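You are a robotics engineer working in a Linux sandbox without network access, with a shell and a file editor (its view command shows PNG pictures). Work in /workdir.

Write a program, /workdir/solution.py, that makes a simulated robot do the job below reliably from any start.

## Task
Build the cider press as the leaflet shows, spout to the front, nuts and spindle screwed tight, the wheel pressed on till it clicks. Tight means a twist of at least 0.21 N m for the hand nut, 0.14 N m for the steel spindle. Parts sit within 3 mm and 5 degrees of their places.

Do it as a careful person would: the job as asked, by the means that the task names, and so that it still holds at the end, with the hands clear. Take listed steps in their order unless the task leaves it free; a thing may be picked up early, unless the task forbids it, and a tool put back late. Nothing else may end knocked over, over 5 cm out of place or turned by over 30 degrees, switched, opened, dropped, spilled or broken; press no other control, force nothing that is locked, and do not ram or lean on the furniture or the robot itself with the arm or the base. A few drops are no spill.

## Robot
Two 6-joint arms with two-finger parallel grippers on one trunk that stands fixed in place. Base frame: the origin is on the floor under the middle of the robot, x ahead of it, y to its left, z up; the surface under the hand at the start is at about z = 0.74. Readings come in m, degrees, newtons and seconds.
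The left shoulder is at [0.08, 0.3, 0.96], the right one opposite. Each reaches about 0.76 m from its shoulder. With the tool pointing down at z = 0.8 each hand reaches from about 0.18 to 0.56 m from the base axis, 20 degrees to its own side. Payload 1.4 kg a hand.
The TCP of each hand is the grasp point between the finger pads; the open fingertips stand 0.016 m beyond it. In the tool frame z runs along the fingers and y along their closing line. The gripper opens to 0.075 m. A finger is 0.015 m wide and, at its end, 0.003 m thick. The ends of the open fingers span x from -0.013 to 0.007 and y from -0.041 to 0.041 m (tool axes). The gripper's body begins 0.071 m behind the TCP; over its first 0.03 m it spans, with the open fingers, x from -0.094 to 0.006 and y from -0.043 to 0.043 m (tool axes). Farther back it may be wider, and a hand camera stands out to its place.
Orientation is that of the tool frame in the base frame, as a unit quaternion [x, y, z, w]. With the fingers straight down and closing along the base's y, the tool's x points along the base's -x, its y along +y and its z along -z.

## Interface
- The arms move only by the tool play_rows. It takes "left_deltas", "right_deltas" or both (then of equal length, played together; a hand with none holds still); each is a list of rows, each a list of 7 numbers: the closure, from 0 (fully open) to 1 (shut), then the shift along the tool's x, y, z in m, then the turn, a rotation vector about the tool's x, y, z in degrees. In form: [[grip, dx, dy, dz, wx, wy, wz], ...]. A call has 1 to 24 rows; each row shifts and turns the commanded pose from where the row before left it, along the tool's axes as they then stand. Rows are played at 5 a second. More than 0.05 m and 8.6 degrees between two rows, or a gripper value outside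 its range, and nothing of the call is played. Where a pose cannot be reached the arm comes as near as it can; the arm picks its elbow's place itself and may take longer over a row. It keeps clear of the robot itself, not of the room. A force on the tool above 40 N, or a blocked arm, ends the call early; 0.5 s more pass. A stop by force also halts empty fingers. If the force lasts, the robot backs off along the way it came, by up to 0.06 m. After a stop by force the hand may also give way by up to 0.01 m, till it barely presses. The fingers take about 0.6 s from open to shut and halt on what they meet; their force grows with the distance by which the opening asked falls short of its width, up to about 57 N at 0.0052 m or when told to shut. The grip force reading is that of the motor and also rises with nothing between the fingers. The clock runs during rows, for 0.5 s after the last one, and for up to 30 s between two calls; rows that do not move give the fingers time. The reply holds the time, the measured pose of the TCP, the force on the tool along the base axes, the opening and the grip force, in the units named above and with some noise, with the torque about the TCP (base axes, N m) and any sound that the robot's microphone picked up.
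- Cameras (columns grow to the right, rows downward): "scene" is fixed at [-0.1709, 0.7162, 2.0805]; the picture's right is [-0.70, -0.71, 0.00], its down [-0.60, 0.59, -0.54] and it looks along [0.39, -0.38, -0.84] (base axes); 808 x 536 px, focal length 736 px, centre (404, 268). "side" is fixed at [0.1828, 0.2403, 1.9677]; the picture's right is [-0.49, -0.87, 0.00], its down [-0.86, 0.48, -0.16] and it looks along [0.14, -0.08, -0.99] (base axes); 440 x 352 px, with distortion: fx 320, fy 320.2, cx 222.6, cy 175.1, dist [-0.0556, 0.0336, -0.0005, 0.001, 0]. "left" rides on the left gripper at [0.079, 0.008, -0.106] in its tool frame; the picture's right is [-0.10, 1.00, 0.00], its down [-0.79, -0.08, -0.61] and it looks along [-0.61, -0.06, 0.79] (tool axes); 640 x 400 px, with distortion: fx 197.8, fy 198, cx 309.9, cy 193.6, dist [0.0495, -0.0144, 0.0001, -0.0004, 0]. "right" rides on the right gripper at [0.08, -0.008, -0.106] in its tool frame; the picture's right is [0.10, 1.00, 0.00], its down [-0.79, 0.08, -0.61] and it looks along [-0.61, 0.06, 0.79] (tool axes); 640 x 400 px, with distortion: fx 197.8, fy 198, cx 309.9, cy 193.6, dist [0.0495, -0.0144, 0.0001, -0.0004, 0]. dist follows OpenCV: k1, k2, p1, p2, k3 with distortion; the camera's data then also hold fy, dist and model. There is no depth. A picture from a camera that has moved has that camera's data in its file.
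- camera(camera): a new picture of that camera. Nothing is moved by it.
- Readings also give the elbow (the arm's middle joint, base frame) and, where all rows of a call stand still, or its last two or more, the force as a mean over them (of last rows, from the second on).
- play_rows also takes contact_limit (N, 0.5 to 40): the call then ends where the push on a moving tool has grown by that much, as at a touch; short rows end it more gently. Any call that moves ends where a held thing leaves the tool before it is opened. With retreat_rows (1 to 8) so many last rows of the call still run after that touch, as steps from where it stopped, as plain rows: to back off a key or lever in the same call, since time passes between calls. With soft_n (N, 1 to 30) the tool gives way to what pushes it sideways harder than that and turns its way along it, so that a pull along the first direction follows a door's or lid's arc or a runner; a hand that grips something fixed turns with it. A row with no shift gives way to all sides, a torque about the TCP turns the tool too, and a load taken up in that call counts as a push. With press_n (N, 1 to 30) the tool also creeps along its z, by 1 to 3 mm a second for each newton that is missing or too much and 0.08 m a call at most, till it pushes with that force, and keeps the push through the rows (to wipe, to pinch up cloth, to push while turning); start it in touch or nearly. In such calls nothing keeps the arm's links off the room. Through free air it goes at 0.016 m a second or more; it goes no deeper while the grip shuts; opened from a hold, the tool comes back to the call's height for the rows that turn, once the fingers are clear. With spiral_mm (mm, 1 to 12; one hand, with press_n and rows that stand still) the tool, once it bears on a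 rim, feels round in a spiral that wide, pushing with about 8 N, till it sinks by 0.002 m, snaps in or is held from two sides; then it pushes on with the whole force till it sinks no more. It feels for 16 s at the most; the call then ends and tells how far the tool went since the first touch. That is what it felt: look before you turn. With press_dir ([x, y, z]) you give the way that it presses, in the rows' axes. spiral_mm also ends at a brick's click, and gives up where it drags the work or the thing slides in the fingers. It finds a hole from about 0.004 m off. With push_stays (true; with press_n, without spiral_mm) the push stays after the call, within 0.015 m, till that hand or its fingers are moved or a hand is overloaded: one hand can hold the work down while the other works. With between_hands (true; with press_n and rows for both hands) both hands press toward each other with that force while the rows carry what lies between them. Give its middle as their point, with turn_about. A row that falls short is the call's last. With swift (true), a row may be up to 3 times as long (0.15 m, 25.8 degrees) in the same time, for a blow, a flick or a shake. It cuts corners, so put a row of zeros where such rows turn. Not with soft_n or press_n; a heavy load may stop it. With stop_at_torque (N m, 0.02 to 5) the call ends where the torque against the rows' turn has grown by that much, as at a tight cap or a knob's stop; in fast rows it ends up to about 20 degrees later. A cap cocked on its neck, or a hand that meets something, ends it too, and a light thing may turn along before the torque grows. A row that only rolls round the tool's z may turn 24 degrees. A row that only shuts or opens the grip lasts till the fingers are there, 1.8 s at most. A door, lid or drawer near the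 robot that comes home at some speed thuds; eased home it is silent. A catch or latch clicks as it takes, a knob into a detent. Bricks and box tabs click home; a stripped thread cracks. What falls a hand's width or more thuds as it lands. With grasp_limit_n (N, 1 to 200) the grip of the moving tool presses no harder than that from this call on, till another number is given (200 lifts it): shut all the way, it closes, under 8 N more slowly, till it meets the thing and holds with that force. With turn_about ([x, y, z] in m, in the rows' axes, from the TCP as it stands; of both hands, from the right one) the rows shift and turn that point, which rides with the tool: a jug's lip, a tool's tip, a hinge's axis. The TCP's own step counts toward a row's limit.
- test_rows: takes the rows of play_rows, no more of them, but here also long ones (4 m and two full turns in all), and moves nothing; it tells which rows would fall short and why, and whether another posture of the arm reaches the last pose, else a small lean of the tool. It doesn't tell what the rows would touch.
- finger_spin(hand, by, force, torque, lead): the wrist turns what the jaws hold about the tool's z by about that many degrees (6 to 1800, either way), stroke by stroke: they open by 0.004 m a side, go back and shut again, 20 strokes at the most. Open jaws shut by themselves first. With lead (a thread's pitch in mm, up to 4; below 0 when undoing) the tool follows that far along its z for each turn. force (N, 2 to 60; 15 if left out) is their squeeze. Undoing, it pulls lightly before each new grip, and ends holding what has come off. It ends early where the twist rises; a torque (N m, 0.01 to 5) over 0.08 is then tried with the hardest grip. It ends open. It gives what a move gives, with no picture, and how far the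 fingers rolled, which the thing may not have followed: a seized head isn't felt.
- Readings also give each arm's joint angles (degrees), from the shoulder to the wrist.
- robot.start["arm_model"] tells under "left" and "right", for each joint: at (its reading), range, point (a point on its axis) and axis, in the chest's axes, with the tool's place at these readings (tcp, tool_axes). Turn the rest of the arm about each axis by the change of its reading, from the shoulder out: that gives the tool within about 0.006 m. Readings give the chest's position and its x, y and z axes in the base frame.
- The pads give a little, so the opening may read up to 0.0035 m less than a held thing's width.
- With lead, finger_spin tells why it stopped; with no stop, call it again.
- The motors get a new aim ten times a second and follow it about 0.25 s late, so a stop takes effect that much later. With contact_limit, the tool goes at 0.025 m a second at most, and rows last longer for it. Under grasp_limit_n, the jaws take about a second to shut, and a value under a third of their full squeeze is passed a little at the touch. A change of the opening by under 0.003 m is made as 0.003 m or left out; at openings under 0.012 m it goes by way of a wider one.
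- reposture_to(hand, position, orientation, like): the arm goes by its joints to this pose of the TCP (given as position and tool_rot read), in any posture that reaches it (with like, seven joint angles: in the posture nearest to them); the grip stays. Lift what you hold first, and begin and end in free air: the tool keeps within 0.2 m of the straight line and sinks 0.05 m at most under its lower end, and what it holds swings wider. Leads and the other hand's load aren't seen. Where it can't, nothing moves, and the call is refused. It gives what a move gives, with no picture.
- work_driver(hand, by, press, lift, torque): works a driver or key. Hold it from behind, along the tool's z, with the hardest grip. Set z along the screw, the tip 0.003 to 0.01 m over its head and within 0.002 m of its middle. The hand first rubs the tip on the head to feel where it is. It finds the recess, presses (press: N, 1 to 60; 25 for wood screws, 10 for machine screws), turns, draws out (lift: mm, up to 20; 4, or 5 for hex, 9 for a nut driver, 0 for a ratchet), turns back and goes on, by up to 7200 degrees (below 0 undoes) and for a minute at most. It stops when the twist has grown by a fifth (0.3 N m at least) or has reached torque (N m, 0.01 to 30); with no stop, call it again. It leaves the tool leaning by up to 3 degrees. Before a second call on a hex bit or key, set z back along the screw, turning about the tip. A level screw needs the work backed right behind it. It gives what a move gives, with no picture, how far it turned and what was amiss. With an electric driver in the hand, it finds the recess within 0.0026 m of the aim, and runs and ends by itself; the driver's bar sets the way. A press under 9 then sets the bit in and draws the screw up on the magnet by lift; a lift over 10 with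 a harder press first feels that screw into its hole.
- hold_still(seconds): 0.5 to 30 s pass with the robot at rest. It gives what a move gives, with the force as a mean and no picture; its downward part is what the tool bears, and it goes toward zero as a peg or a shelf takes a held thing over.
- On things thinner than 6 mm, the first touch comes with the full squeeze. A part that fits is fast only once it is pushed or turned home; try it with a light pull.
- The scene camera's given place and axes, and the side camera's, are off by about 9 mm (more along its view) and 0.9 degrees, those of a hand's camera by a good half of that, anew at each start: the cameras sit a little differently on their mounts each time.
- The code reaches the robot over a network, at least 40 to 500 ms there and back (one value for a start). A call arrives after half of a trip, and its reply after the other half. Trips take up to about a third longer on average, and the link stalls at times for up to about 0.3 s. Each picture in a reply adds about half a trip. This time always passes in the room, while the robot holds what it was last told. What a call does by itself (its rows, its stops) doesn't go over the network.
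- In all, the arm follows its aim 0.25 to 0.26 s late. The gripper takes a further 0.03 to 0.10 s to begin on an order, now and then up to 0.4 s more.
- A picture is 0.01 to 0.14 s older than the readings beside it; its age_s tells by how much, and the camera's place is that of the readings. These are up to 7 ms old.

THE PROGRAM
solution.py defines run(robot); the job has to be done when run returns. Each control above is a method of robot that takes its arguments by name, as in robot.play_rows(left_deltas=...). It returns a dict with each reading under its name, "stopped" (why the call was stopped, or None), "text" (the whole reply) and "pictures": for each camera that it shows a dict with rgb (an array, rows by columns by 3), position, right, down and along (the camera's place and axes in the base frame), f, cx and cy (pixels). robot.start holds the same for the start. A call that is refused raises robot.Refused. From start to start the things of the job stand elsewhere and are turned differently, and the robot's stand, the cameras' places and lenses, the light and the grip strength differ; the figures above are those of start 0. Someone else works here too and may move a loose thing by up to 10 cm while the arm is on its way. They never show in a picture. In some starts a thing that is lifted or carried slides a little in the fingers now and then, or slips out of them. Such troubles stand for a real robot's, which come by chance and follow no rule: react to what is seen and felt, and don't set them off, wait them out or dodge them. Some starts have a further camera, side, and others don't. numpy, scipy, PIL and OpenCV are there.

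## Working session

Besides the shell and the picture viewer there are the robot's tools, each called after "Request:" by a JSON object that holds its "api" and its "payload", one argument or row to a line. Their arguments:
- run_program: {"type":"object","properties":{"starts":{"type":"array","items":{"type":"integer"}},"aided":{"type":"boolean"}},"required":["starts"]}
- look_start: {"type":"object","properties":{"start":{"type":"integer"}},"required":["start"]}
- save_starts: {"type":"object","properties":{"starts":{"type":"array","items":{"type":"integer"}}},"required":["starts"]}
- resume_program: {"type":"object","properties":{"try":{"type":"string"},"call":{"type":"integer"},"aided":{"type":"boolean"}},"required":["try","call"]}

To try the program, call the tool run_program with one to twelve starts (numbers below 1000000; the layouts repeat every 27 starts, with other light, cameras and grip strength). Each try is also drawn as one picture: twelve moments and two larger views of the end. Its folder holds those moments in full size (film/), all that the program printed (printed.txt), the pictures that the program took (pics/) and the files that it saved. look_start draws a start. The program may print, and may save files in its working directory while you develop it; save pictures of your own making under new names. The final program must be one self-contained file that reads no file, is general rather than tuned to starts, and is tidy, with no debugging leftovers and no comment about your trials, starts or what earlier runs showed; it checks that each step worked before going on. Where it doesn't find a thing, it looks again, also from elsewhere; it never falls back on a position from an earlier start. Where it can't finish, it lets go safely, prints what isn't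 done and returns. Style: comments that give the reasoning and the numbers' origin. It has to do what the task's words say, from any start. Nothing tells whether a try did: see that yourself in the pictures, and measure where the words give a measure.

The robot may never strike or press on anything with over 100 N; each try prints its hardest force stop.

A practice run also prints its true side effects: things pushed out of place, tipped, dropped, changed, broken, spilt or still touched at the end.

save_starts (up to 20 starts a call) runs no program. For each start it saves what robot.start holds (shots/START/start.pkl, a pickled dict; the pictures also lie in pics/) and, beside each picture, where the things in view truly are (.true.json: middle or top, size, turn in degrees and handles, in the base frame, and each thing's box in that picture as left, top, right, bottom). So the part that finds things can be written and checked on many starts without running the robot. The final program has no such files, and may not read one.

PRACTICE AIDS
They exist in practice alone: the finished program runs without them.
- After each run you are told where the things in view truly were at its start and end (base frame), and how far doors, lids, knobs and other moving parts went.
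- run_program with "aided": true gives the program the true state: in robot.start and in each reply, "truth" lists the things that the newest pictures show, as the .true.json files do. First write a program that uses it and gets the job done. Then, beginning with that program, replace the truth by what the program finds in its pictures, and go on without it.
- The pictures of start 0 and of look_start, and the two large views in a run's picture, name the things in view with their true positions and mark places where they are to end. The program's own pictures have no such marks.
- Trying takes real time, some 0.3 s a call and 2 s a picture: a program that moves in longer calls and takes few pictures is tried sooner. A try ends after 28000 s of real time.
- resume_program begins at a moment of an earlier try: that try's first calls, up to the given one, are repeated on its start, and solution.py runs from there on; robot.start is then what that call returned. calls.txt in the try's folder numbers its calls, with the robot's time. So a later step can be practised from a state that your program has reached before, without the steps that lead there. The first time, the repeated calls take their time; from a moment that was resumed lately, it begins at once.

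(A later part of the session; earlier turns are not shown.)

```bash
cd /workdir/dev; cat src/40_vision.py src/50_arm.py
```

```text
# --------------------------------------------------------------------------------------
# Pictures, and finding the edges of shapes in them.
# --------------------------------------------------------------------------------------


class Picture:
    """A picture with its lens.  Camera axes: x to the right, y down, z along the view."""

    def __init__(self, data):
        self.rgb, self.gains = np.ascontiguousarray(data["rgb"], np.uint8), np.ones(3, np.float32)
        self.focal = np.array([data["f"], data.get("fy", data["f"])], float)
        # The given centre counts from a pixel's corner, this program from its middle.
        self.centre = np.array([data["cx"], data["cy"]], float) - 0.5
        self.dist = np.array(data.get("dist", np.zeros(5)), float)
        self.pose = pose_of(Rotation.from_matrix(np.array([data["right"], data["down"], data["along"]]).T),
                            data["position"])

    def _bend(self, flat):
        k1, k2, p1, p2, k3 = self.dist
        x, y = flat[..., 0], flat[..., 1]
        # The polynomial holds only within the picture, whose corners lie at r2 = 3.7.
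        r2 = np.minimum(x * x + y * y, 3.8)
        gain = 1 + r2 * (k1 + r2 * (k2 + r2 * k3))
        return np.stack([x * gain + 2 * p1 * x * y + p2 * (r2 + 2 * x * x),
                         y * gain + 2 * p2 * x * y + p1 * (r2 + 2 * y * y)], -1)

    def pixels(self, points):
        """Pixels of points given in the camera's axes."""
        flat = np.clip(points[..., :2] / np.maximum(points[..., 2:], 1e-4), -20, 20)
        return self._bend(flat) * self.focal + self.centre

    def rays(self, pixels):
        bent = (np.asarray(pixels, float) - self.centre) / self.focal
        flat = bent.copy()
        for _ in range(5):
            flat += bent - self._bend(flat)
        return unit(np.concatenate([flat, np.ones_like(flat[..., :1])], -1))

    def inside(self, pixels, border=3):
        rows, columns = self.rgb.shape[:2]
        return ((pixels > border) & (pixels < np.array([columns, rows]) - 1 - border)).all(-1)

    def sample(self, pixels, layer=None):
        """The balanced colours at these pixels, or the values of a layer of the picture's size."""
        grid = pixels.reshape(len(pixels), -1, 2).astype(np.float32)
        found = cv2.remap(self.rgb if layer is None else layer, grid, None, cv2.INTER_LINEAR, borderMode=cv2.BORDER_REPLICATE)
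        return found.reshape(*pixels.shape[:-1], 3) * self.gains if layer is None else found.reshape(pixels.shape[:-1])

    def likeness(self, stuff):
        """How much each pixel looks like a stuff, from 0 to 1; for steel its brightness instead."""
        red, green, blue = (layer * gain + 0.04 for layer, gain in zip(cv2.split(self.rgb), self.gains))
        bright = (red + green + blue) / 3
        if stuff == STEEL:
            return 2.5 * np.log(bright + 0.1)

        def ramp(value, low, high):
            return np.clip((value - low) / (high - low), 0, 1)

        redness, warmth = (red - green) / red, (green - blue) / green
        if stuff == BLACK:
            return (1 - ramp(bright, 0.42, 0.62)) * (1 - ramp(redness, 0.15, 0.3))
        painted = ramp(redness - 0.9 * warmth, 0.2, 0.42)
        return painted if stuff == RED else ramp(warmth, 0.14, 0.3) * ramp(redness, 0.08, 0.2) * (1 - painted)

    def grid(self, step):
        rows, columns = self.rgb.shape[:2]
        return np.stack(np.meshgrid(np.arange(step // 2, columns, step), np.arange(step // 2, rows, step)), -1)

    def uncovered(self, scene):
        """1 for the pixels that show nothing of this scene, or something else in front of its wood, else 0."""
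        grid = self.grid(4)
        _, stuff, _, which = first_hits(self.pose, self.rays(grid.reshape(-1, 2)), scene)

        def spread(mask):
            grown = cv2.dilate(mask.reshape(grid.shape[:2]).astype(np.float32), np.ones((3, 3)))
            return cv2.resize(grown, self.rgb.shape[1::-1])

        strange = (1 - spread(stuff != WOOD)) * (1 - self.likeness(WOOD))
        strange = cv2.dilate(cv2.erode(strange, np.ones((3, 3))), np.ones((13, 13)))
        return np.maximum(1 - spread(which >= 0), strange * (1 - spread(stuff == HIDDEN)))

    def balance(self, scene):
        """Scale the colours so that the grey table, the commonest thing at its height, is 1."""
        grid = self.grid(10).reshape(-1, 2)
        rays = self.rays(grid)
        depth, _, _, which = first_hits(self.pose, rays, scene)
        hit = apply(self.pose, rays * depth[:, None])
        colour = self.rgb[grid[:, 1], grid[:, 0]] * self.gains
        plain = (np.ptp(colour, axis=1) < 0.38 * colour.max(1)) & (colour.mean(1) > 0.55 * np.percentile(colour, 85))
        table = plain & (which < 0) & (np.abs(hit[:, 0] - 0.6) < 0.22) & (np.abs(hit[:, 1] - 0.05) < 0.6)
        self.gains = self.gains / np.median(colour[table if table.sum() > 25 else plain if plain.any() else ~plain], 0)


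def first_hits(camera, rays, scene):
    """What rays from the camera meet in a scene on the table: distance, stuff, normal, which shape."""
    rays = rays @ camera[:3, :3].T
    depth = np.minimum((TABLE_Z - camera[2, 3]) / np.minimum(rays[:, 2], -1e-3), 5.0)
    stuff, which, normal = np.full(len(rays), GREY), np.full(len(rays), -1), np.tile(UP, (len(rays), 1))
    for index, (shape, pose) in enumerate(scene):
        ray, distance, met, face = shape.cast(apply(inverse(pose), camera[:3, 3]), rays @ pose[:3, :3])
        nearer = distance < depth[ray]
        ray = ray[nearer]
        depth[ray], stuff[ray], which[ray] = distance[nearer], met[nearer], index
        normal[ray] = face[nearer] @ pose[:3, :3].T
    return depth, stuff, normal, which


def contrast_table():
    """For each pair of stuffs a mix of red, green and blue that rises from the first to the second.

    Red and wood are told by hue, which shadows leave alone, black by brightness.  Pairs with no
    entry differ only by shading or gleam, of unknown sign.
    """
    table = np.zeros((6, 6, 3))
    for lows, high, mix in (((GREY, STEEL, BLACK), RED, (1, -1, 0)), ((WOOD,), RED, (1.1, -2.2, 0.6)),
                            ((GREY, STEEL), WOOD, (1, 0, -1)), ((BLACK,), WOOD, (1, 0, 0)),
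                            ((BLACK,), GREY, (0.33, 0.33, 0.33)), ((BLACK,), STEEL, (0.33, 0.33, 0.33))):
        for low in lows:
            table[low, high], table[high, low] = mix, -np.array(mix)
    return table


CONTRAST = contrast_table()
QUARTER_TURN = np.array([[0, 1], [-1, 0]])


class Edges:
    """Points on the edges that one shape of a scene shows, and the steps of colour found across them."""

    def __init__(self, picture, scene, index):
        self.picture = picture
        shape, pose = scene[index]
        view = inverse(picture.pose) @ pose
        ends = shape.corners[shape.edges_from(inverse(view)[:3, 3])]
        length = size(np.diff(picture.pixels(apply(view, ends)), axis=1)[:, 0])
        # Short edges of round things take turns, so that the spacing holds along a whole curve.
        spacing = np.clip(length.sum() / 500, 2, 5)
        count = np.diff(np.r_[0, np.round(np.cumsum(np.minimum(length, 500) / spacing))]).astype(int)
        edge = np.repeat(np.arange(len(ends)), count)
        part = (np.arange(len(edge)) - np.repeat(np.cumsum(count) - count, count) + 0.5) / count[edge]
        along = ends[edge, 1] - ends[edge, 0]
        points = ends[edge, 0] + part[:, None] * along
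        seen = apply(view, points)
        pixels = picture.pixels(seen)
        across = unit(picture.pixels(apply(view, points + 1e-4 * unit(along))) - pixels) @ QUARTER_TURN
        keep = np.flatnonzero(picture.inside(pixels) & (seen[:, 2] > 0.02))
        # Rays just beside an edge tell whether it is hidden, and what lies on its two sides.
        rays = picture.rays(pixels[keep] + np.array([-0.8, 0.8])[:, None, None] * across[keep])
        depth, stuff, normal, which = (found.reshape((2, len(keep)) + found.shape[1:]) for found in
                                       first_hits(picture.pose, rays.reshape(-1, 3), scene))
        hits, distance = apply(picture.pose, rays * depth[..., None]), size(seen[keep])
        slack = 0.002 + 0.022 * distance
        outline = (stuff[0] != stuff[1]) | (which[0] != which[1]) | (np.abs(((hits[1] - hits[0]) * normal).sum(-1)).max(0) > 0.004)
        # A face that is seen at a glance is hit far from its edge, and its crease blurs into the outline beside it.
        own = (which == index) & ((np.abs(depth - distance) < slack)
                                  | (np.abs(((hits - apply(pose, points[keep])) * normal).sum(-1)) < 1e-5))
        blurred = own.all(0) & (np.abs((rays @ picture.pose[:3, :3].T * normal).sum(-1)) < 0.08).any(0)
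        shows = (own.any(0) & (own | (depth > distance - slack)).all(0) & (stuff != HIDDEN).all(0) & ~blurred
                 & (outline | ((normal[0] * normal[1]).sum(1) < 0.85)))
        keep = keep[shows]
        self.pixels, self.across, self.stuff = pixels[keep], across[keep], stuff[:, shows]
        self.outward = -np.diff((which[:, shows] == index).astype(int), axis=0)[0]
        self.mix = CONTRAST[self.stuff[0], self.stuff[1]]
        # Polished steel can mirror the wood beside it, so that pair is not counted on.
        self.sure = self.mix.any(1) & ~np.isin(self.stuff, (STEEL, WOOD)).all(0)
        self.mix[~self.mix.any(1)] = 0.33
        # A pose is judged by the outline, and by its sure part alone if there is enough of that.
        self.telling = outline[shows] & (self.sure | (self.sure.sum() < 0.4 * outline[shows].sum()))
        grade = np.stack([((picture.pixels(seen[keep] + 1e-5 * view[:3, k]) - self.pixels) * self.across).sum(1)
                          for k in range(3)], 1) / 1e-5
        # Pixels across each edge for a step of the shape in its own axes.
        self.slopes = np.c_[grade, np.radians(np.cross(points[keep], grade))]

    def search(self, reach):
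        """For each half pixel across each edge: how clear a step of colour peaks there, and exactly where."""
        steps = np.arange(-2 * reach - 4, 2 * reach + 5) / 2
        lines = (self.pixels[:, None, None] + steps[:, None, None] * self.across[:, None, None]
                 + np.array([-0.7, 0.7])[:, None] * (self.across @ QUARTER_TURN)[:, None, None])
        colour = self.picture.sample(lines).mean(2)
        level = np.einsum("nsc,nc->ns", colour, self.mix)
        by_hue = (self.mix.min(1) * self.mix.max(1) < 0)[:, None]
        # A step is told by ratios, which shading leaves alone, and placed by plain levels, whose blur is
        # even on both sides.
        ratio = np.where(by_hue, 0.6 * level / (colour.mean(2) + 0.15), np.sign(level) * np.log(np.abs(level) + 0.15))
        rise, sharp = (ratio[:, 4:] - ratio[:, :-4])[:, 1:-1], level[:, 2:] - level[:, :-2]
        score = np.where(self.sure[:, None], rise, np.abs(rise))
        peak = (score[:, 1:-1] >= score[:, :-2]) & (score[:, 1:-1] >= score[:, 2:])
        clear = peak * np.maximum(score[:, 1:-1], 0) ** 2 / (score[:, 1:-1] ** 2 + 0.09 ** 2)
        windows = np.lib.stride_tricks.sliding_window_view(sharp[:, 1:-1], 5, 1)
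        mass = np.maximum(windows * np.sign(rise[:, 1:-1, None]), 1e-6) ** 3
        # Blur and gamma make the darker or more coloured stuff look 0.3 pixels smaller than it is.
        bias = 0.3 * self.sure * np.sign(self.stuff[0] - self.stuff[1])
        return clear, steps[4:-4] + mass @ (np.arange(-2, 3) / 2) / mass.sum(2) + bias[:, None]


def rough_step(moves, clear, worth, rng):
    """The step that lays most edges on steps of colour at once; nearest steps alone mislead at thin walls.

    A step is given in units of what is allowed, and `moves` tells how each unit moves each edge point.
    """
    rows = np.arange(len(clear))

    def scores(tries, blur):
        field = cv2.GaussianBlur(clear, (25, 1), blur) * blur * 2.5
        field = np.pad(np.minimum(field, cv2.dilate(clear, np.ones((1, 9)))), ((0, 0), (1, 1)))
        columns = np.clip(np.rint(2 * tries @ moves.T + field.shape[1] // 2), 0, field.shape[1] - 1)
        return field[rows, columns.astype(int)] @ worth

    best = rng.normal(size=(40, 6))
    for blur in (4, 3, 2.5, 2, 1.6):
        tries = np.vstack([np.zeros(6), best, rng.multivariate_normal(best.mean(0), 1.6 * np.cov(best.T), 300)])
        best = tries[np.argsort(0.005 * worth.sum() * (tries ** 2).sum(1) - scores(tries, blur))[:25]]
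    # A direction that only a few points tell of (a spout's turn, a stave's swing) is lost in that search.
    best = best[:5].mean(0)
    for k in (5, 4, 3, 2, 1, 0, 1, 2, 3):
        tries = np.tile(best, (142, 1))
        tries[1:, k] = np.linspace(-3.5, 3.5, 141)
        best = tries[np.argmax(scores(tries, 1.6) - 0.25 * tries[:, k] ** 2)]
    return best


class Match:
    """A shape of a scene matched to a picture, by a step in its own axes with the covariance `allowed`.

    `firm` and `pull` are the normal equations of that step; `share` is the part of its `points`
    outline points that the picture bears out.
    """

    def __init__(self, picture, scene, index, allowed, rng):
        self.points, self.share, self.step = 0, 0.0, np.zeros(6)
        shape, pose = scene[index]
        for first in (True, False):
            start = self.step
            edges = Edges(picture, scene[:index] + [(shape, pose @ from_step(start))] + scene[index + 1:], index)
            if edges.telling.sum() < 8:
                self.points = 0
                return
            # Six independent directions of the step, from the least to the most visible.
            worth, root = np.where(edges.sure, 1, 0.4), np.linalg.cholesky(allowed)
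            root = root @ np.linalg.eigh((edges.slopes @ root).T * worth @ edges.slopes @ root)[1]
            moves = edges.slopes @ root
            clear, places = edges.search(int(np.clip(3 * first * size(moves).max(), 4, 30)))
            if first:
                self.step = root @ rough_step(moves, clear, worth, rng)
            rows = np.arange(len(clear))
            for blur in (1.3, 1.0, 0.8, 0.7):
                misses = places - (edges.slopes @ (self.step - start))[:, None]
                nearest = (clear * np.exp(-0.5 * (misses / blur) ** 2)).argmax(1)
                misses, strength = misses[rows, nearest], clear[rows, nearest]
                weights = 2 * worth * strength / (1 + (misses / blur) ** 2) ** 2
                # The whole outline may look 0.4 pixels too wide, which must not pass for nearness.
                swell = weights * edges.outward
                weighted = edges.slopes.T * weights - np.outer(swell @ edges.slopes, swell) / (swell @ edges.outward + 6)
                self.firm = weighted @ edges.slopes
                self.pull = weighted @ misses + self.firm @ self.step
                self.step = allowed @ np.linalg.solve(np.eye(6) + self.firm @ allowed, self.pull)
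            found = (strength > 0.22) & (np.abs(misses) < 1.1)
            self.points, self.share = edges.telling.sum(), found[edges.telling].mean()
< truncated lines 259-270 >
...ed @ self.firm @ tie @ cov @ tie.T) @ eased
# --------------------------------------------------------------------------------------
# An arm: where it truly is, and how to get it somewhere in spite of its soft, sticky joints.
# --------------------------------------------------------------------------------------

# Each joint pulls like a spring toward its command, in N m a degree (measured against a fixed rod).
STIFFNESS = np.radians([80.0, 80, 80, 10, 10, 10])
# A reading leads its link by up to so many degrees, on the side of the motor's torque (readings against the
# motion seen in pictures).  It shows only in the first joint, which bears no weight.
PLAY = np.array([0.14, 0, 0, 0, 0, 0])
# By how many degrees a command has to lead each joint (measured in free moves), and how much that may differ:
# a sag, its growth for each N m of weight, the friction against the way of the move, and its growth.  The
# last two are a further sag and friction that hold only near the present posture.
USUAL_DRAG = np.pad([(0, 0, 0.6, 0), (0, -0.02, 0.35, 0.12), (0.1, -0.02, 0.38, 0.11),
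                     (0, -0.08, 0.62, 0.35), (0, 0, 0.9, 0.4), (0, 0, 0.94, 0.4)], ((0, 0), (0, 2)))
DRAG_SPREAD = np.array([(0.08, 0, 0.15, 0, 0.08, 0.07), (0.2, 0.03, 0.15, 0.025, 0.17, 0.12), (0.2, 0.04, 0.15, 0.03, 0.17, 0.1)]
                       + [(0.15, 0.15, 0.2, 0.15, 0.17, 0.1)] * 3)

# What the readings do not know, each with six numbers, and how large it is to be expected: the joints'
# zeros, their bending in degrees a N m, the place of the shoulder, the camera's seat on the hand, a small
# rest that wanders with the posture, and what each joint's last move has left of its play.
ZEROS, BENDING, STAND, MOUNT, WANDER, LOOSE = (slice(k, k + 6) for k in range(0, 36, 6))
USUAL_ERRORS = np.r_[np.zeros(6), 0.06, 0.03, 0.03, 0.15, 0.15, 0.1, np.zeros(24)]
ERROR_SPREAD = np.r_[np.full(6, 2.0), 0.001, 0.05, 0.05, 0.2, 0.2, 0.15, 0.009, 0.009, 0.009, 0.7, 0.7, 0.01,
                     0.0032, 0.0032, 0.0065, 0.6, 0.6, 0.6, 0.0006, 0.0006, 0.0006, 0.14, 0.14, 0.14,
                     0.07, 0.03, 0.03, 0.08, 0.1, 0.08]


class Trouble(Exception):
    """A step did not go as planned; the text says what was seen."""


class NoWay(Trouble):
    """No move was found that does a step, which trying again will hardly change."""


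class Arm:
    def __init__(self, robot, hand):
        self.robot, self.hand = robot, hand
        self.errors = USUAL_ERRORS.copy()
        self.drag, self.drag_cov = USUAL_DRAG.copy(), DRAG_SPREAD[:, :, None] ** 2 * np.eye(6)
        self.held, self.grip, self.opening, self.sounds = None, None, WIDEST, ""
        self.command = np.zeros(6)
        # Till the table has been looked over, the hand stays above the rods, the tallest things on it.
        self.floor = TABLE_Z + ROD_TOP * MM
        self.note(robot.start)
        self.mount = inverse(self.read) @ Picture(robot.start["pictures"][hand]).pose
        self.command = self.joints = joints_for(hand, self.read)

    # ---- Where the arm is.

    def note(self, reply):
        self.read = pose_of(Rotation.from_quat(reply[self.hand + "_tool_rot"]), reply[self.hand + "_position"])
        motors = joints_for(self.hand, self.read)
        self.joints = motors - PLAY * np.tanh((self.command - motors) / 0.12)
        self.width, self.reply = reply[self.hand + "_width"], reply
        self.sounds += str(reply.get("heard", ""))

    def is_empty(self):
        """Whether the fingers have shut on nothing.  The pan's rim, the thinnest thing, still reads over a millimetre."""
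        return self.width < 0.0005

    def cargo(self):
        """The held part's shape with its pose in the tool's axes, or None."""
        return self.held and (self.held.kind.shape, self.held.pose)

    def load(self, links):
        """Joint torques that carry the held part."""
        if self.held is None:
            return 0.0
        middle = (links[-1] @ self.held.pose @ (*self.held.kind.shape.middle, 1))[..., :3]
        return joint_torques(links, middle, 9.81 * self.held.kind.mass * UP)

    def _bent(self, joints, errors):
        links = frames(self.hand, joints)
        return errors[..., ZEROS] + errors[..., LOOSE] + errors[..., BENDING] * (own_weight(links) - self.load(links))

    def _stand(self, errors):
        return shoulder(self.hand) @ from_step(errors[..., STAND]) @ inverse(shoulder(self.hand))

    def links(self, joints=None, errors=None):
        """True poses of the links and, last, of the tool."""
        joints, errors = self.joints if joints is None else joints, self.errors if errors is None else errors
        stand = self._stand(errors)
        links = [stand @ link for link in frames(self.hand, joints + self._bent(joints, errors))]
        return links[:-1] + [links[-1] @ from_step(errors[..., WANDER])]

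    def tool(self, joints=None, errors=None):
        return self.links(joints, errors)[-1]

    def camera(self, joints=None, errors=None):
        errors = self.errors if errors is None else errors
        return self.tool(joints, errors) @ self.mount @ from_step(errors[..., MOUNT])

    def joints_to(self, tool):
        """Readings at which the tool truly has this pose."""
        true = joints_for(self.hand, inverse(self._stand(self.errors)) @ tool @ inverse(from_step(self.errors[WANDER])))
        return true - self._bent(true - self.errors[ZEROS], self.errors)

    def outline(self, joints=None, width=None):
        """The arm as a scene, to keep clear of and to hide what lies behind it."""
        links = self.links(joints)
        blobs = [part for middle, radius in zip(balls_at(links) / MM, BALLS[:, 4])
                 for part in rod(radius, -radius, radius, HIDDEN, shift(*middle), sides=6)]
        return [(hand_shape(round((width or self.width) / MM)), links[-1]), (Shape(blobs), np.eye(4))]

    # ---- Moving.

    def pin(self, pose=None):
        """Make the command known.  Rows only add to it, and it is changed unreported where they fall short."""
        pose = frames(self.hand, self.command)[-1] if pose is None else pose
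        try:
            reply = self.robot.reposture_to(hand=self.hand, position=pose[:3, 3].tolist(),
                                            orientation=Rotation.from_matrix(pose[:3, :3]).as_quat().tolist(),
                                            like=list(self.reply[self.hand + "_joint angles"]))
        except self.robot.Refused:
            return
        self.command = joints_for(self.hand, pose)
        self.note(reply)

    def play(self, commands, openings=None, **options):
        """Send joint commands as rows, split where they would pass the limits of a row."""
        rows = []
        for command, opening in zip(commands, openings or itertools.repeat(self.opening)):
            command = np.clip(command, np.maximum(LOW, [-180, -180, STRAIGHT + 3, -180, -180, -180]), HIGH)
            for count in itertools.count(1):
                poses = frames(self.hand, np.linspace(self.command, command, count + 1))[-1]
                steps = to_step(inverse(poses[:-1]) @ poses[1:])
                if size(steps[:, :3]).max() < 0.049 and size(steps[:, 3:]).max() < 8.5:
                    break
            rows += [[1 - opening / WIDEST, *step] for step in steps.tolist()]
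            self.command, self.opening = command, opening
        for chunk in np.array_split(rows, -(-len(rows) // 24)):
            reply = self.robot.play_rows(**{self.hand + "_deltas": chunk.tolist()}, **options)
            self.note(reply)
            if reply["stopped"]:
                self.pin(self.read)
                raise Trouble(f"the {self.hand} arm was stopped: {reply['stopped']}")

    def _drag_terms(self, joints, way):
        links = frames(self.hand, joints)
        weight = own_weight(links) - self.load(links)
        return np.stack(np.broadcast_arrays(1.0, weight, way, way * np.abs(weight), 1.0, way), -1)

    def aim(self, joints, way=0, press=0.0):
        """Command that moves each joint the given way to these angles, or with way 0 holds it there.

        To press down with some newtons each joint is wound up by its own share; else the wrist would just give way.
        """
        links = frames(self.hand, joints)
        pad = (links[-1] @ (0, 0, PAD, 1))[..., :3]
        wound = self.load(links) + joint_torques(links, pad, -np.asarray(press)[..., None, None] * UP)
        return joints + (self._drag_terms(joints, way) * self.drag).sum(-1) + wound / STIFFNESS

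    def _leave_posture(self, degrees):
        kept = np.r_[np.ones(4), np.full(2, np.exp(-degrees / 40 - 0.03))]
        self.drag = self.drag * kept
        self.drag_cov = self.drag_cov * np.outer(kept, kept) + DRAG_SPREAD[:, :, None] ** 2 * np.diag(1 - kept ** 2)

    def _learn(self, way, short):
        """Correct the drag of the joints that went some way and fell short by this much; a Kalman step for each."""
        terms = self._drag_terms(self.joints, way) * np.abs(way)[:, None]
        tie = np.einsum("jab,jb->ja", self.drag_cov, terms)
        # With the elbow nearly straight the robot does not follow its rows joint by joint.
        scatter = 0.22 * (1 + (24 / (self.joints[2] - STRAIGHT)) ** 4)
        gain = tie / ((tie * terms).sum(1, keepdims=True) + scatter ** 2)
        self.drag = self.drag + gain * np.clip(short, -0.6, 0.6)[:, None]
        self.drag_cov = self.drag_cov - gain[:, :, None] * tie[:, None]

    def _rows_through(self, stops, pace):
        """Joint angles for each row on the way through these postures, easing in and out."""
        stops = np.vstack([self.joints, stops])
        tools = frames(self.hand, stops)[-1]
        turns = np.abs(np.diff(stops, axis=0))
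        length = np.maximum.reduce([size(np.diff(tools[:, :3, 3], axis=0)) / 0.04, turns[:, :3].max(1) / 5.5,
                                    size(to_step(inverse(tools[:-1]) @ tools[1:])[:, 3:]) / 7, turns.max(1) / 8])
        reached = np.r_[0, np.cumsum(length / pace + 1e-6)]
        count = int(reached[-1] + 1 + min(reached[-1], 1.5))
        speed = np.minimum(np.minimum(np.arange(count) + 1.5, count - np.arange(count)), 2.5)
        return np.stack([np.interp(np.cumsum(speed) / speed.sum() * reached[-1], reached, joint) for joint in stops.T], 1)

    def follow(self, stops, pace=1.0, free=True, opening=None, urge=0.0, press=0.0):
        """Go through these postures and rest at the last.  In free air, learn from what is missing there."""
        path, start = self._rows_through(stops, pace), self.joints
        change = np.diff(np.vstack([start, path]), axis=0)
        ways = np.sign(change) * (np.abs(change) > 0.004)
        self._leave_posture(np.abs(change).sum())
        commands = self.aim(path, ways, press) + urge * ways
        self.opening = self.opening if opening is None else opening
        self.play([*commands, commands[-1], commands[-1], self.aim(path[-1], 0, press)])
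        if free:
            # How far each joint went since it last turned round.
            run = np.abs(change * np.cumprod(ways[::-1] == ways[-1], 0)[::-1]).sum(0)
            went = (run > 1) | ((self.joints - start) * ways[-1] > 0.12) & (len(stops) == 1)
            self._learn(ways[-1] * went, path[-1] + urge * ways[-1] - self.joints)

    def line(self, tool, start=None):
        """Postures on a straight way of the tool to this pose."""
        start = self.tool() if start is None else start
        step = to_step(inverse(start) @ tool)
        count = 1 + int(size(step[:3]) / 0.012 + size(step[3:]) / 6)
        return self.joints_to(start @ from_step(step * np.linspace(0, 1, count + 1)[1:, None]))

    def slopes(self, point, joints=None):
        """How a degree of each joint shifts a point of the tool."""
        links = self.links(joints)
        axes, places = joint_axes(links)
        return np.radians(np.cross(axes, apply(links[-1], point) - places)).T

    def raised(self, tool, point, height):
        """The tool's pose once the shoulder alone has lifted a point of it by this height."""
        joints = self.joints_to(tool)
        return self.tool(joints + height / self.slopes(point, joints)[2, 1] * (np.arange(6) == 1))

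    def toward(self, tool, point, within, slack, lenience):
        """The posture that brings a point of the tool near enough to where this pose has it.

        Any joint that moves stops up to a quarter of a degree off, so as few as can be are moved.  The
        wrist stays where it is when it is near, and the large joints make up for it.  The shoulder stays
        if it would change the height by less than `slack`.  All these limits grow with `lenience`.
        """
        within, slack, near = within * lenience, slack * lenience, np.array([0, 0, 0, 0.7, 0.6, 0.5]) * min(lenience ** 3, 3)
        goal = self.joints_to(tool)
        slopes = self.slopes(point, goal)
        change = np.where(np.abs(goal - self.joints) < near, self.joints - goal, 0)
        change[:3] = -np.linalg.solve(slopes[:, :3], slopes @ change)
        wanted = goal + change - self.joints
        # What a turn of the elbow does across the shoulder's arc; along it the shoulder makes up for it.
        along = slopes[:, 1] @ slopes[:, 2] / size(slopes[:, 1]) ** 2
        if abs(wanted[2]) * size(slopes[:, 2] - along * slopes[:, 1]) < within:
            wanted[1:3] = wanted[1] + along * wanted[2], 0
        wanted[:2] *= np.abs(wanted[:2]) * size(slopes.T[:2]) > (within, slack)
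        return self.joints + wanted

    def settle(self, tool, within, point=(0, 0, 0), slack=None, tries=6, free=True, lenience=1.0):
        """Correct till a point of the tool is near enough.  Returns whether the arm had to move."""
        urge = np.zeros(6)
        for done in range(tries):
            start = self.joints
            goal = self.toward(tool, point, within, slack or within, lenience + 0.1 * done)
            if (goal == start).all():
                return done > 0
            self.follow([goal], free=free, urge=urge)
            # It takes more to break a joint loose than to keep it going.
            urge = (urge + 0.15) * (np.abs(self.joints - start) < np.minimum(0.4 * np.abs(goal - start), 0.12))
        return True

    def push(self, forces, shake=0.0, joints=None):
        """Press down by these forces, one for each row, and come to rest at the last.

        `shake` is the share of their friction by which the joints are rocked, so that they yield to what guides the part.
        """
        joints = self.joints if joints is None else joints
        ways = shake * (-1.0) ** np.arange(len(forces))[:, None]
        ways[-1] = 0
        self.play(self.aim(np.tile(joints, (len(forces), 1)), ways, forces))

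    def set_fingers(self, opening, **options):
        """Open or shut at rest.  The last row gives the fingers time to arrive."""
        self.play([self.aim(self.joints)] * 3, [self.opening, opening, opening], **options)
```

```bash
cd /workdir/dev; sed -n 255,272p src/40_vision.py; cat src/60_world.py src/65_search.py
```

```text
                self.pull = weighted @ misses + self.firm @ self.step
                self.step = allowed @ np.linalg.solve(np.eye(6) + self.firm @ allowed, self.pull)
            found = (strength > 0.22) & (np.abs(misses) < 1.1)
            self.points, self.share = edges.telling.sum(), found[edges.telling].mean()
            if np.abs(edges.slopes @ self.step).max() < 2:
                break
        # Nothing is learned of a direction whose own points are hardly borne out: a third would be by chance.
        self.support = (worth * found) @ moves ** 2 / (worth @ moves ** 2 + 1e-9)
        vague = root * np.clip(0.5 - self.support, 0, None) * 20
        eased = np.linalg.inv(np.eye(6) + self.firm @ vague @ vague.T)
        self.firm, self.pull = eased @ self.firm, eased @ self.pull

    def gain(self, cov, tie, error):
        """Kalman gain for `pull`, where `tie` turns the filter's numbers into the step and `error` is the picture's own."""
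        eased = np.linalg.inv(np.eye(6) + self.firm @ error)
        return cov @ tie.T @ np.linalg.inv(np.eye(6) + eased @ self.firm @ tie @ cov @ tie.T) @ eased
# --------------------------------------------------------------------------------------
# What is believed about arms and things: one Kalman filter, fed with the edges in pictures.
# --------------------------------------------------------------------------------------

# How far a thing's pose may be off, as a step along and about upright axes through its middle.
SEEN_FROM_AFAR = (0.005, 0.005, 0.0001, 0.05, 0.05, 5)
ROLLING = (0.005, 0.005, 0.003, 8, 8, 8)
NUDGED = (0.002, 0.002, 0, 0, 0, 1.5)
SET_DOWN = (0.002, 0.002, 0.0001, 0.05, 0.05, 3)
CREEP = (0.0004, 0.0004, 0, 0, 0, 0.2)
ASKEW = (0.002, 0.002, 0.003, 2, 2, 2)
SEATED = (0.0006, 0.0006, 0.0004, 0.5, 0.5, 0.8)
# The same in the tool's axes: the pads set the closing line, the rest can slide and swing.
GRIPPED = np.array([0.001, 0.0003, 0.001, 0.6, 2.5, 0.6])
# What a single picture gets wrong about any shape, however many edge points it has.
FIT_ERROR = np.diag(np.array([0.00015, 0.00015, 0.00015, 0.08, 0.08, 0.08]) ** 2)


def spread_of(pose):
    """How far off a thing may be that was found at this pose.  One that does not stand upright may lean in any way."""
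    return SEEN_FROM_AFAR if pose[2, 2] > 0.99 else ROLLING


class Thing:
    """A thing with its pose, which is given in the tool's axes while an arm holds it."""

    def __init__(self, kind, slot):
        self.kind, self.slot, self.pose, self.holder, self.on = kind, slot, None, None, None
        self.seated, self.lost = False, False
        # How many points of its outline the last picture should show, and the share that it did show.
        self.points, self.match = 0, 0.0
        # In how many pictures running it should have been plain to see, and was not.
        self.misses = 0
        # The share that bears its pose out.  Steel on the grey table shows the fewest edges.
        self.least = 0.35 if kind.shape.stuff[0] == STEEL else 0.45

    def place(self):
        return self.pose if self.holder is None else self.holder.tool() @ self.pose

    def middle(self):
        return apply(self.place(), self.kind.shape.middle)

    def confirmed(self):
        return self.points > 0 and self.match > self.least

    def carrier(self):
        """What is moved when this thing is: a stave in the rack goes with the rack."""
        return self.on if self.on is not None and self.on.kind is RACK else self


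class Shot:
    """A hand camera's picture with the robot as it stood."""

    def __init__(self, arm, other):
        self.arm, self.joints, self.width = arm, arm.joints, round(arm.width / MM)
        self.picture = Picture(arm.robot.camera(camera=arm.hand)["pictures"][arm.hand])
        self.other = other.outline()

    def aim(self):
        """Bring the picture's pose up to date with the calibration.  Returns the robot as a scene."""
        self.picture.pose = self.arm.camera(self.joints)
        return [(hand_shape(self.width), self.arm.tool(self.joints))] + self.other


class World:
    def __init__(self, arms):
        self.arms, self.things, self.rng = arms, [], np.random.default_rng(0)
        self.slots = dict(zip(arms, np.arange(2 * len(ERROR_SPREAD)).reshape(2, -1)))
        self.cov = np.diag(np.tile(ERROR_SPREAD, 2) ** 2)
        self.last_joints = {arm: arm.joints for arm in arms}

    def other(self, arm):
        return self.arms[1 - self.arms.index(arm)]

    def all_of(self, kind):
        return [thing for thing in self.things if thing.kind is kind]

    def scene(self, without=()):
        return [(thing.kind.shape, thing.place()) for thing in self.things if thing not in without]

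    def add(self, kind, pose, spread, on=None):
        self.things.append(Thing(kind, np.arange(6) + len(self.cov)))
        self.cov = np.pad(self.cov, (0, 6))
        self.put(self.things[-1], pose, spread, on=on)
        return self.things[-1]

    def riders(self, thing):
        """All that sits on a thing, and what sits on that."""
        return [rider for each in self.things if each.on is thing for rider in (each, *self.riders(each))]

    def put(self, thing, pose, spread, holder=None, on=None):
        """Start afresh with a thing's pose: lying, held by an arm, or sitting on another thing."""
        carried = {each: inverse(thing.pose) @ each.pose for each in self.things if each.on is thing}
        if thing.holder is not None:
            thing.holder.held = None
        if holder is not None:
            holder.held = thing
        thing.pose, thing.holder, thing.on = pose, holder, on
        carry, source = (np.zeros((6, 6)), thing) if on is None else (carry_step(inverse(pose) @ on.pose), on)
        self.cov[thing.slot] = carry @ self.cov[source.slot]
        self.cov[:, thing.slot] = self.cov[:, source.slot] @ carry.T
        for each in carried:
            each.on = None
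        self.loosen(thing, spread)
        for each, relative in carried.items() if thing.kind is RACK else ():
            self.put(each, pose @ relative, SEATED, on=thing)

    def loosen(self, thing, spread):
        """Allow for a thing having moved: a held one about the TCP, a lying one about its middle, with its riders."""
        about, all_moved = np.eye(4) if thing.holder is not None else shift(*thing.middle()), [thing, *self.riders(thing)]
        carry = np.vstack([carry_step(inverse(each.pose) @ about) * spread for each in all_moved])
        slots = np.concatenate([each.slot for each in all_moved])
        self.cov[np.ix_(slots, slots)] += carry @ carry.T

    def tie(self, thing, on, off, spread):
        """Take in that a thing sits on another, within `spread` of a place from which it seems to be `off`."""
        tie = np.zeros((6, len(self.cov)))
        tie[:, thing.slot], tie[:, on.slot] = np.eye(6), -carry_step(inverse(thing.pose) @ on.pose)
        gain = self.cov @ tie.T @ np.linalg.inv(tie @ self.cov @ tie.T + np.diag(spread) ** 2)
        self._change(-gain @ off)
        self.cov -= gain @ tie @ self.cov

    def anchor(self, thing):
        """From now on measure all places from this fixed thing, since a common error of all does no harm."""
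        tie = self.cov[:, thing.slot]
        self.cov -= tie @ np.linalg.solve(tie[thing.slot] + np.diag(np.repeat([1e-9, 1e-4], 3)), tie.T)

    def _forget(self, arm, errors, kept):
        slot = self.slots[arm][errors]
        arm.errors[errors] *= kept
        self.cov[slot] *= np.reshape(kept, (-1, 1))
        self.cov[:, slot] *= kept
        self.cov[slot, slot] += (1 - kept ** 2) * ERROR_SPREAD[errors] ** 2

    def _wander(self, arm, joints):
        """The unexplained rest of an arm's error is forgotten over about 15 degrees of travel, its play sooner."""
        turns = np.abs(joints - self.last_joints[arm])
        kept = np.exp(-(size(turns) + 0.3) / 15)
        self._forget(arm, WANDER, kept)
        self._forget(arm, LOOSE, 0.9 * kept * np.exp(-turns / 1.5))
        self.last_joints[arm] = joints

    def _drift(self, arm, place, joints):
        """How each error of an arm moves its tool or camera, as steps in the base frame."""
        nudges = np.vstack([0 * ERROR_SPREAD, np.diag(ERROR_SPREAD * 0.01)])
        poses = place(np.tile(joints, (len(nudges), 1)), arm.errors + nudges)
        drift = np.zeros((6, len(self.cov)))
        drift[:, self.slots[arm]] = to_step(poses[1:] @ inverse(poses[0])).T / (ERROR_SPREAD * 0.01)
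        return drift

    def _ties(self, shot):
        """For each thing, and last for the fingers: how the filter's numbers move it against the camera."""
        camera = self._drift(shot.arm, shot.arm.camera, shot.joints)
        tools = {arm: self._drift(arm, arm.tool, shot.joints if arm is shot.arm else arm.joints) for arm in self.arms}
        ties = []
        for thing in self.things:
            ties.append(carry_step(inverse(thing.place())) @ (tools.get(thing.holder, 0) - camera))
            ties[-1][:, thing.slot] += np.eye(6)
        return ties + [carry_step(inverse(shot.arm.tool(shot.joints))) @ (tools[shot.arm] - camera)]

    def _change(self, change):
        for arm in self.arms:
            arm.errors = arm.errors + change[self.slots[arm]]
        for thing in self.things:
            thing.pose = thing.pose @ from_step(change[thing.slot])

    def steer(self, shot, base):
        """Match the base's plate by its colour while an arm is still too far off for edges.

        Poses are drawn from what the filter allows, then again and again from round the best of them.
        Returns whether wood was found within the plate's outline and none beside it.
        """
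        picture, robot = shot.picture, shot.aim()
        picture.balance(robot)
        wood = (2 * picture.likeness(WOOD) - 1) * picture.uncovered(robot)
        view, points, signs = inverse(picture.pose) @ base.pose, [], []
        for inward in (-25, -12, -4, 4, 12, 40):
            corners = oblong(inward - PLATE[0], PLATE[0] - inward, inward - PLATE[1], PLATE[1] - inward) * MM
            for one, other in zip(corners, np.roll(corners, 1, 0)):
                # A side that faces the camera ends at the table, the others at the plate's top.
                height = PLATE_TOP * MM * ((inverse(view)[:2, 3] - one) @ (one + other) < 0)
                points += [(*point, height) for point in np.linspace(one, other, 8, endpoint=False)]
                signs += [np.sign(inward)] * 8
        tie = self._ties(shot)[self.things.index(base)]
        allowed = tie @ self.cov @ tie.T
        best = self.rng.multivariate_normal(np.zeros(6), allowed, 100)
        for _ in range(12):
            steps = self.rng.multivariate_normal(best.mean(0), 1.7 * np.cov(best.T), 1000)
            pixels = picture.pixels(apply(view @ from_step(steps), points))
            shown = picture.sample(pixels, wood) * picture.inside(pixels) * signs
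            score = shown.mean(1) - 0.004 * (steps @ np.linalg.inv(allowed) * steps).sum(1)
            best = steps[np.argsort(-score)[:80]]
        if score.max() < 0.55:
            return False
        rough = 2 * np.cov(best.T) + np.diag(np.array([0.001, 0.001, 0.001, 0.3, 0.3, 0.3]) ** 2)
        self._change(self.cov @ tie.T @ np.linalg.solve(allowed + rough, best.mean(0)))
        return True

    def _match(self, shot, index, tie, wider=1):
        allowed = wider ** 2 * (1.5 * tie @ self.cov @ tie.T + 4 * FIT_ERROR)
        return Match(shot.picture, self.scene() + shot.aim(), index, allowed, self.rng)

    def _correct(self, tie, match, error):
        gain = match.gain(self.cov, tie, error)
        self._change(gain @ match.pull)
        self.cov -= gain @ match.firm @ tie @ self.cov
        self.cov = (self.cov + self.cov.T) / 2

    def absorb(self, shot, only=None):
        """Correct arms and things by a picture, the plainest first.  What it does not bear out is left as it is."""
        arm, other = shot.arm, self.other(shot.arm)
        self._wander(arm, shot.joints)
        self._wander(other, other.joints)
        shot.picture.balance(self.scene() + shot.aim())
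        ties = self._ties(shot)
        fingers = self._match(shot, len(self.things), ties[-1])
        if fingers.share > 0.6 and only is None:
            self._correct(ties[-1], fingers, 9 * FIT_ERROR)
        sizes = [thing.kind.shape.radius / size(thing.middle() - shot.picture.pose[:3, 3]) for thing in self.things]
        for index in sorted(range(len(sizes)), key=lambda k: -sizes[k] * self.things[k].least ** 6):
            thing = self.things[index]
            if only not in (None, thing):
                continue
            if sizes[index] < 0.05:
                thing.points = 0
                continue
            match = self._match(shot, index, ties[index])
            if match.points > 30 and match.share < 0.8 and (thing.kind is BASE or thing.holder is arm):
                # The base cannot move, so the arm has; a held part may have slid in the fingers.
                again = self._match(shot, index, ties[index], 3)
                if again.share > max(match.share + 0.15, 0.7):
                    match = again
                    if thing.kind is BASE:
                        self.cov[self.slots[arm][-12:], self.slots[arm][-12:]] += 4 * ERROR_SPREAD[-12:] ** 2
                    else:
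                        self.loosen(thing, 2 * GRIPPED)
            thing.points, thing.match = match.points, match.share
            if thing.confirmed():
                self._correct(ties[index], match, FIT_ERROR)
                thing.misses = 0
            elif match.points > 50 and match.share < 0.3:
                thing.misses += 1
        shot.aim()

    def look(self, arm):
        shot = Shot(arm, self.other(arm))
        self.absorb(shot)
        return shot
# --------------------------------------------------------------------------------------
# Finding things anywhere on the table, from pictures laid out as if seen from above.
# --------------------------------------------------------------------------------------

CELL = 0.003
# A chart reaches this far beyond where things are sought: half the beam and its surroundings.
RIM = 0.165


def pattern(shape, rest):
    """Points to know a lying shape by: on its upper edges (with their directions), within it, and beside it."""
    corners = apply(rest, shape.corners)
    x, y = np.meshgrid(*(np.arange(corners[:, k].min() - 0.012, corners[:, k].max() + 0.012, 0.0015) for k in (0, 1)),
                       indexing="ij")
    above = shift(z=TABLE_Z + 4)
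    rays = unit(np.stack([x, y, np.full(x.shape, -4.0)], -1).reshape(-1, 3))
    depth = first_hits(above, rays, [(shape, moved(rest, TABLE_Z * UP))])[0]
    height = np.maximum(4 + depth * rays[:, 2], 0).reshape(x.shape).astype(np.float32)
    top = cv2.dilate(height, np.ones((3, 3)))
    slope = [cv2.GaussianBlur(part, (0, 0), 1) for part in np.gradient(height)]
    brink = (top - height > 0.0035) & (np.hypot(*slope) > 0.0005)
    beside = (cv2.dilate(height, np.ones((13, 13))) > 0.002) & (cv2.dilate(height, np.ones((7, 7))) < 0.002)
    rng = np.random.default_rng(0)

    def some(mask, count, *columns):
        return rng.permutation(np.stack([column[mask] for column in columns], 1))[:count]

    within = rng.permutation(apply(rest, shape.cloud))[:20]
    return (some(brink, 130, x, y, top, np.degrees(np.arctan2(slope[1], slope[0]))),
            np.vstack([some(cv2.erode(height, np.ones((3, 3))) > 0.002, 40, x, y, height), within]),
            some(beside, 50, x, y, np.minimum(cv2.dilate(height, np.ones((13, 13))), 0.03) / 2))


def propped(shape, pose, scene):
    """A lying shape that pokes into other things, tipped up about its far end till it rests on them."""
    points = apply(pose, shape.cloud)
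    inside = gaps_to(points, scene, 0.001) < -0.001
    if inside.any():
        end = points[size(points - points[inside].mean(0)).argmax()]
        axis = unit(np.cross(points[inside].mean(0) - end, UP))
        for angle in range(2, 50, 2):
            tipping = shift(*end) @ from_step(np.r_[0, 0, 0, angle * axis]) @ shift(*-end)
            if gaps_to(apply(tipping, points), scene, 0.001).min() > -0.001:
                return tipping @ pose
    return pose


class Chart:
    """A stretch of table as several pictures show it, at any height.  Known things are left blank."""

    def __init__(self, shots, known, middle, half):
        self.x, self.y = (np.arange(middle[k] - half[k] - RIM, middle[k] + half[k] + RIM, CELL) for k in (0, 1))
        self.shots, self.levels = shots, {}
        self.sources = [(shot.picture, shot.picture.uncovered(known + shot.aim())) for shot in shots]

    def level(self, stuff, height):
        """At this height: how much each cell looks like the stuff, and the edges there as a doubled angle."""
        height = round(height / 0.005) * 0.005 if height < 0.035 else round(height / 0.015) * 0.015
        if (stuff, height) not in self.levels:
            sums, total = 0, 0.15
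            x, y = np.meshgrid(self.x[::4], self.y[::4], indexing="ij")
            for picture, uncovered in self.sources:
                seen = apply(inverse(picture.pose), np.stack([x, y, np.full(x.shape, TABLE_Z + height)], -1))
                coarse = np.dstack([picture.pixels(seen), (0.3 / size(seen)) ** 3 * (seen[..., 2] > 0.05)])
                fine = cv2.warpAffine(coarse.astype(np.float32), np.eye(2, 3) * 4, (len(self.y), len(self.x)))
                weight = fine[..., 2] * picture.inside(fine[..., :2]) * picture.sample(fine[..., :2], uncovered)
                look = picture.sample(fine[..., :2], picture.likeness(stuff))
                along_x, along_y = (cv2.Sobel(look, -1, k, 1 - k) / 4 for k in (0, 1))
                square = along_x ** 2 + along_y ** 2
                edges = np.stack([along_x ** 2 - along_y ** 2, 2 * along_x * along_y]) / (square + 0.08)
                sums = sums + weight * np.vstack([[square / (square + 0.15) if stuff == STEEL else look], edges])
                total = total + weight
            self.levels[stuff, height] = sums / total
        return self.levels[stuff, height]

    def scores(self, shape, rest, yaws):
        """For each yaw, how well a shape that lies in this way matches with its origin at each cell."""
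        brink, within, beside = pattern(shape, rest)
        rim = int(RIM / CELL)
        for yaw in yaws:
            score = 0
            for points, share in ((brink, None), (within, 1), (beside, -1)):
                for point, (i, j) in zip(points, np.round(apply(turn_z(yaw), points[:, :3])[:, :2] / CELL).astype(int)):
                    layers = self.level(shape.stuff[0], point[2])[:, rim + i:i - rim, rim + j:j - rim]
                    if share is None:
                        angle = np.radians(2 * (point[3] + yaw))
                        score += layers[1] * float(np.cos(angle) / len(points))
                        score += layers[2] * float(np.sin(angle) / len(points))
                    else:
                        score += layers[0] * (share / len(points))
            yield score

    def ranking(self, kind, rests, known):
        """Poses at which a kind of thing may lie, the best match first, off the places that known things take up."""
        rim = int(RIM / CELL)
        cells = np.stack(np.meshgrid(self.x, self.y, TABLE_Z, indexing="ij"), -1)[:, :, 0]
        props = gaps_to(cells.reshape(-1, 3) + 0.005 * UP, known, 0.01).reshape(cells.shape[:2]) < 0.01
        cells, sought, poses = cells[rim:-rim, rim:-rim], BOWL if kind is PAN else kind, []
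        left, which = -np.inf, 0
        for rest in rests:
            period = 360 / sought.turns if rest[2, 2] > 0.99 else 360
            # From one yaw to the next the thing's far end moves by about three cells.
            count = 1 if period <= 360 / ROUND else int(np.ceil(period * kind.shape.radius / 0.5))
            yaws = np.arange(count) * period / count
            for yaw, score in zip(yaws, self.scores(sought.shape, rest, yaws)):
                poses.append(turn_z(yaw) @ rest)
                if kind is SPINDLE and rest is not kind.rests[0]:
                    # It can lean so steeply only with its collar on something.
                    i, j = np.round(apply(poses[-1], kind.grips[0].pose[:3, 3])[:2] / CELL).astype(int)
                    score = score - ~props[rim + i:i - rim, rim + j:j - rim]
                left, which = np.maximum(left, score), np.where(score > left, len(poses) - 1, which)
        middles = cells + apply(np.array(poses), [kind.shape.middle])[which, 0] * [1, 1, 0]
        for shape, pose in known:
            left -= (np.abs(apply(inverse(pose), middles) - shape.middle) < 0.7 * shape.half)[..., :2].all(-1) \
                * (size(middles - apply(pose, shape.middle)) < shape.radius + 0.03) * (shape is not BASE.shape)
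        while True:
            cell = np.unravel_index(left.argmax(), left.shape)
            pose = poses[which[cell]]
            if kind is PAN:
                # The spout is too small a part of the pan to be matched with the rest.
                yaws = np.arange(0, 360, 3)
                pose = turn_z(yaws[np.argmax([spout[cell] for spout in self.scores(SPOUT, kind.rests[0], yaws)])])
            pose = moved(pose, cells[cell])
            yield propped(kind.shape, pose, known) if kind is SPINDLE else pose
            left = left - (size(middles - middles[cell]) < 0.012 + 0.1 * kind.shape.radius)

    def try_out(self, kind, pose, known, rng):
        """Fit a guess to the edges in the nearest pictures: the share of its outline that they bear out, and the pose."""
        middle = apply(pose, kind.shape.middle)
        carry = carry_step(inverse(pose) @ shift(*middle)) * spread_of(pose)
        cov, error, borne, points = carry @ carry.T, 25 * FIT_ERROR, 0, 20
        shots = [shot for shot in self.shots if shot.picture.inside(shot.picture.pixels(apply(inverse(shot.picture.pose), middle)))]
        shots = sorted(shots, key=lambda shot: size(shot.picture.pose[:3, 3] - middle))[:6]
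        for k, shot in enumerate(2 * shots):
            match = Match(shot.picture, [(kind.shape, pose)] + known + shot.aim(), 0, 1.5 * cov + error, rng)
            if match.share > 0.35:
                gain = match.gain(cov, np.eye(6), error)
                pose, cov = pose @ from_step(gain @ match.pull), cov - gain @ match.firm @ cov
            if k >= len(shots):
                borne, points = borne + match.share * match.points, points + match.points
        sunk = gaps_to(apply(pose, kind.shape.cloud), known, 0.001).min() < -0.005
        return borne / points * (not sunk), pose

    def likely(self, kind, rests, known, rng):
        """Where a kind of thing may lie: pairs of share and pose, the best first.  The chart alone is easily misled."""
        guesses, least = [], 4 if len(rests) > 1 else 1
        for pose in itertools.islice(self.ranking(kind, rests, known), 20 if kind is SPINDLE else 8):
            guesses.append(self.try_out(kind, pose, known, rng))
            if len(guesses) >= least and max(share for share, _ in guesses) > 0.75:
                break
        return sorted(guesses, key=lambda guess: -guess[0])
```

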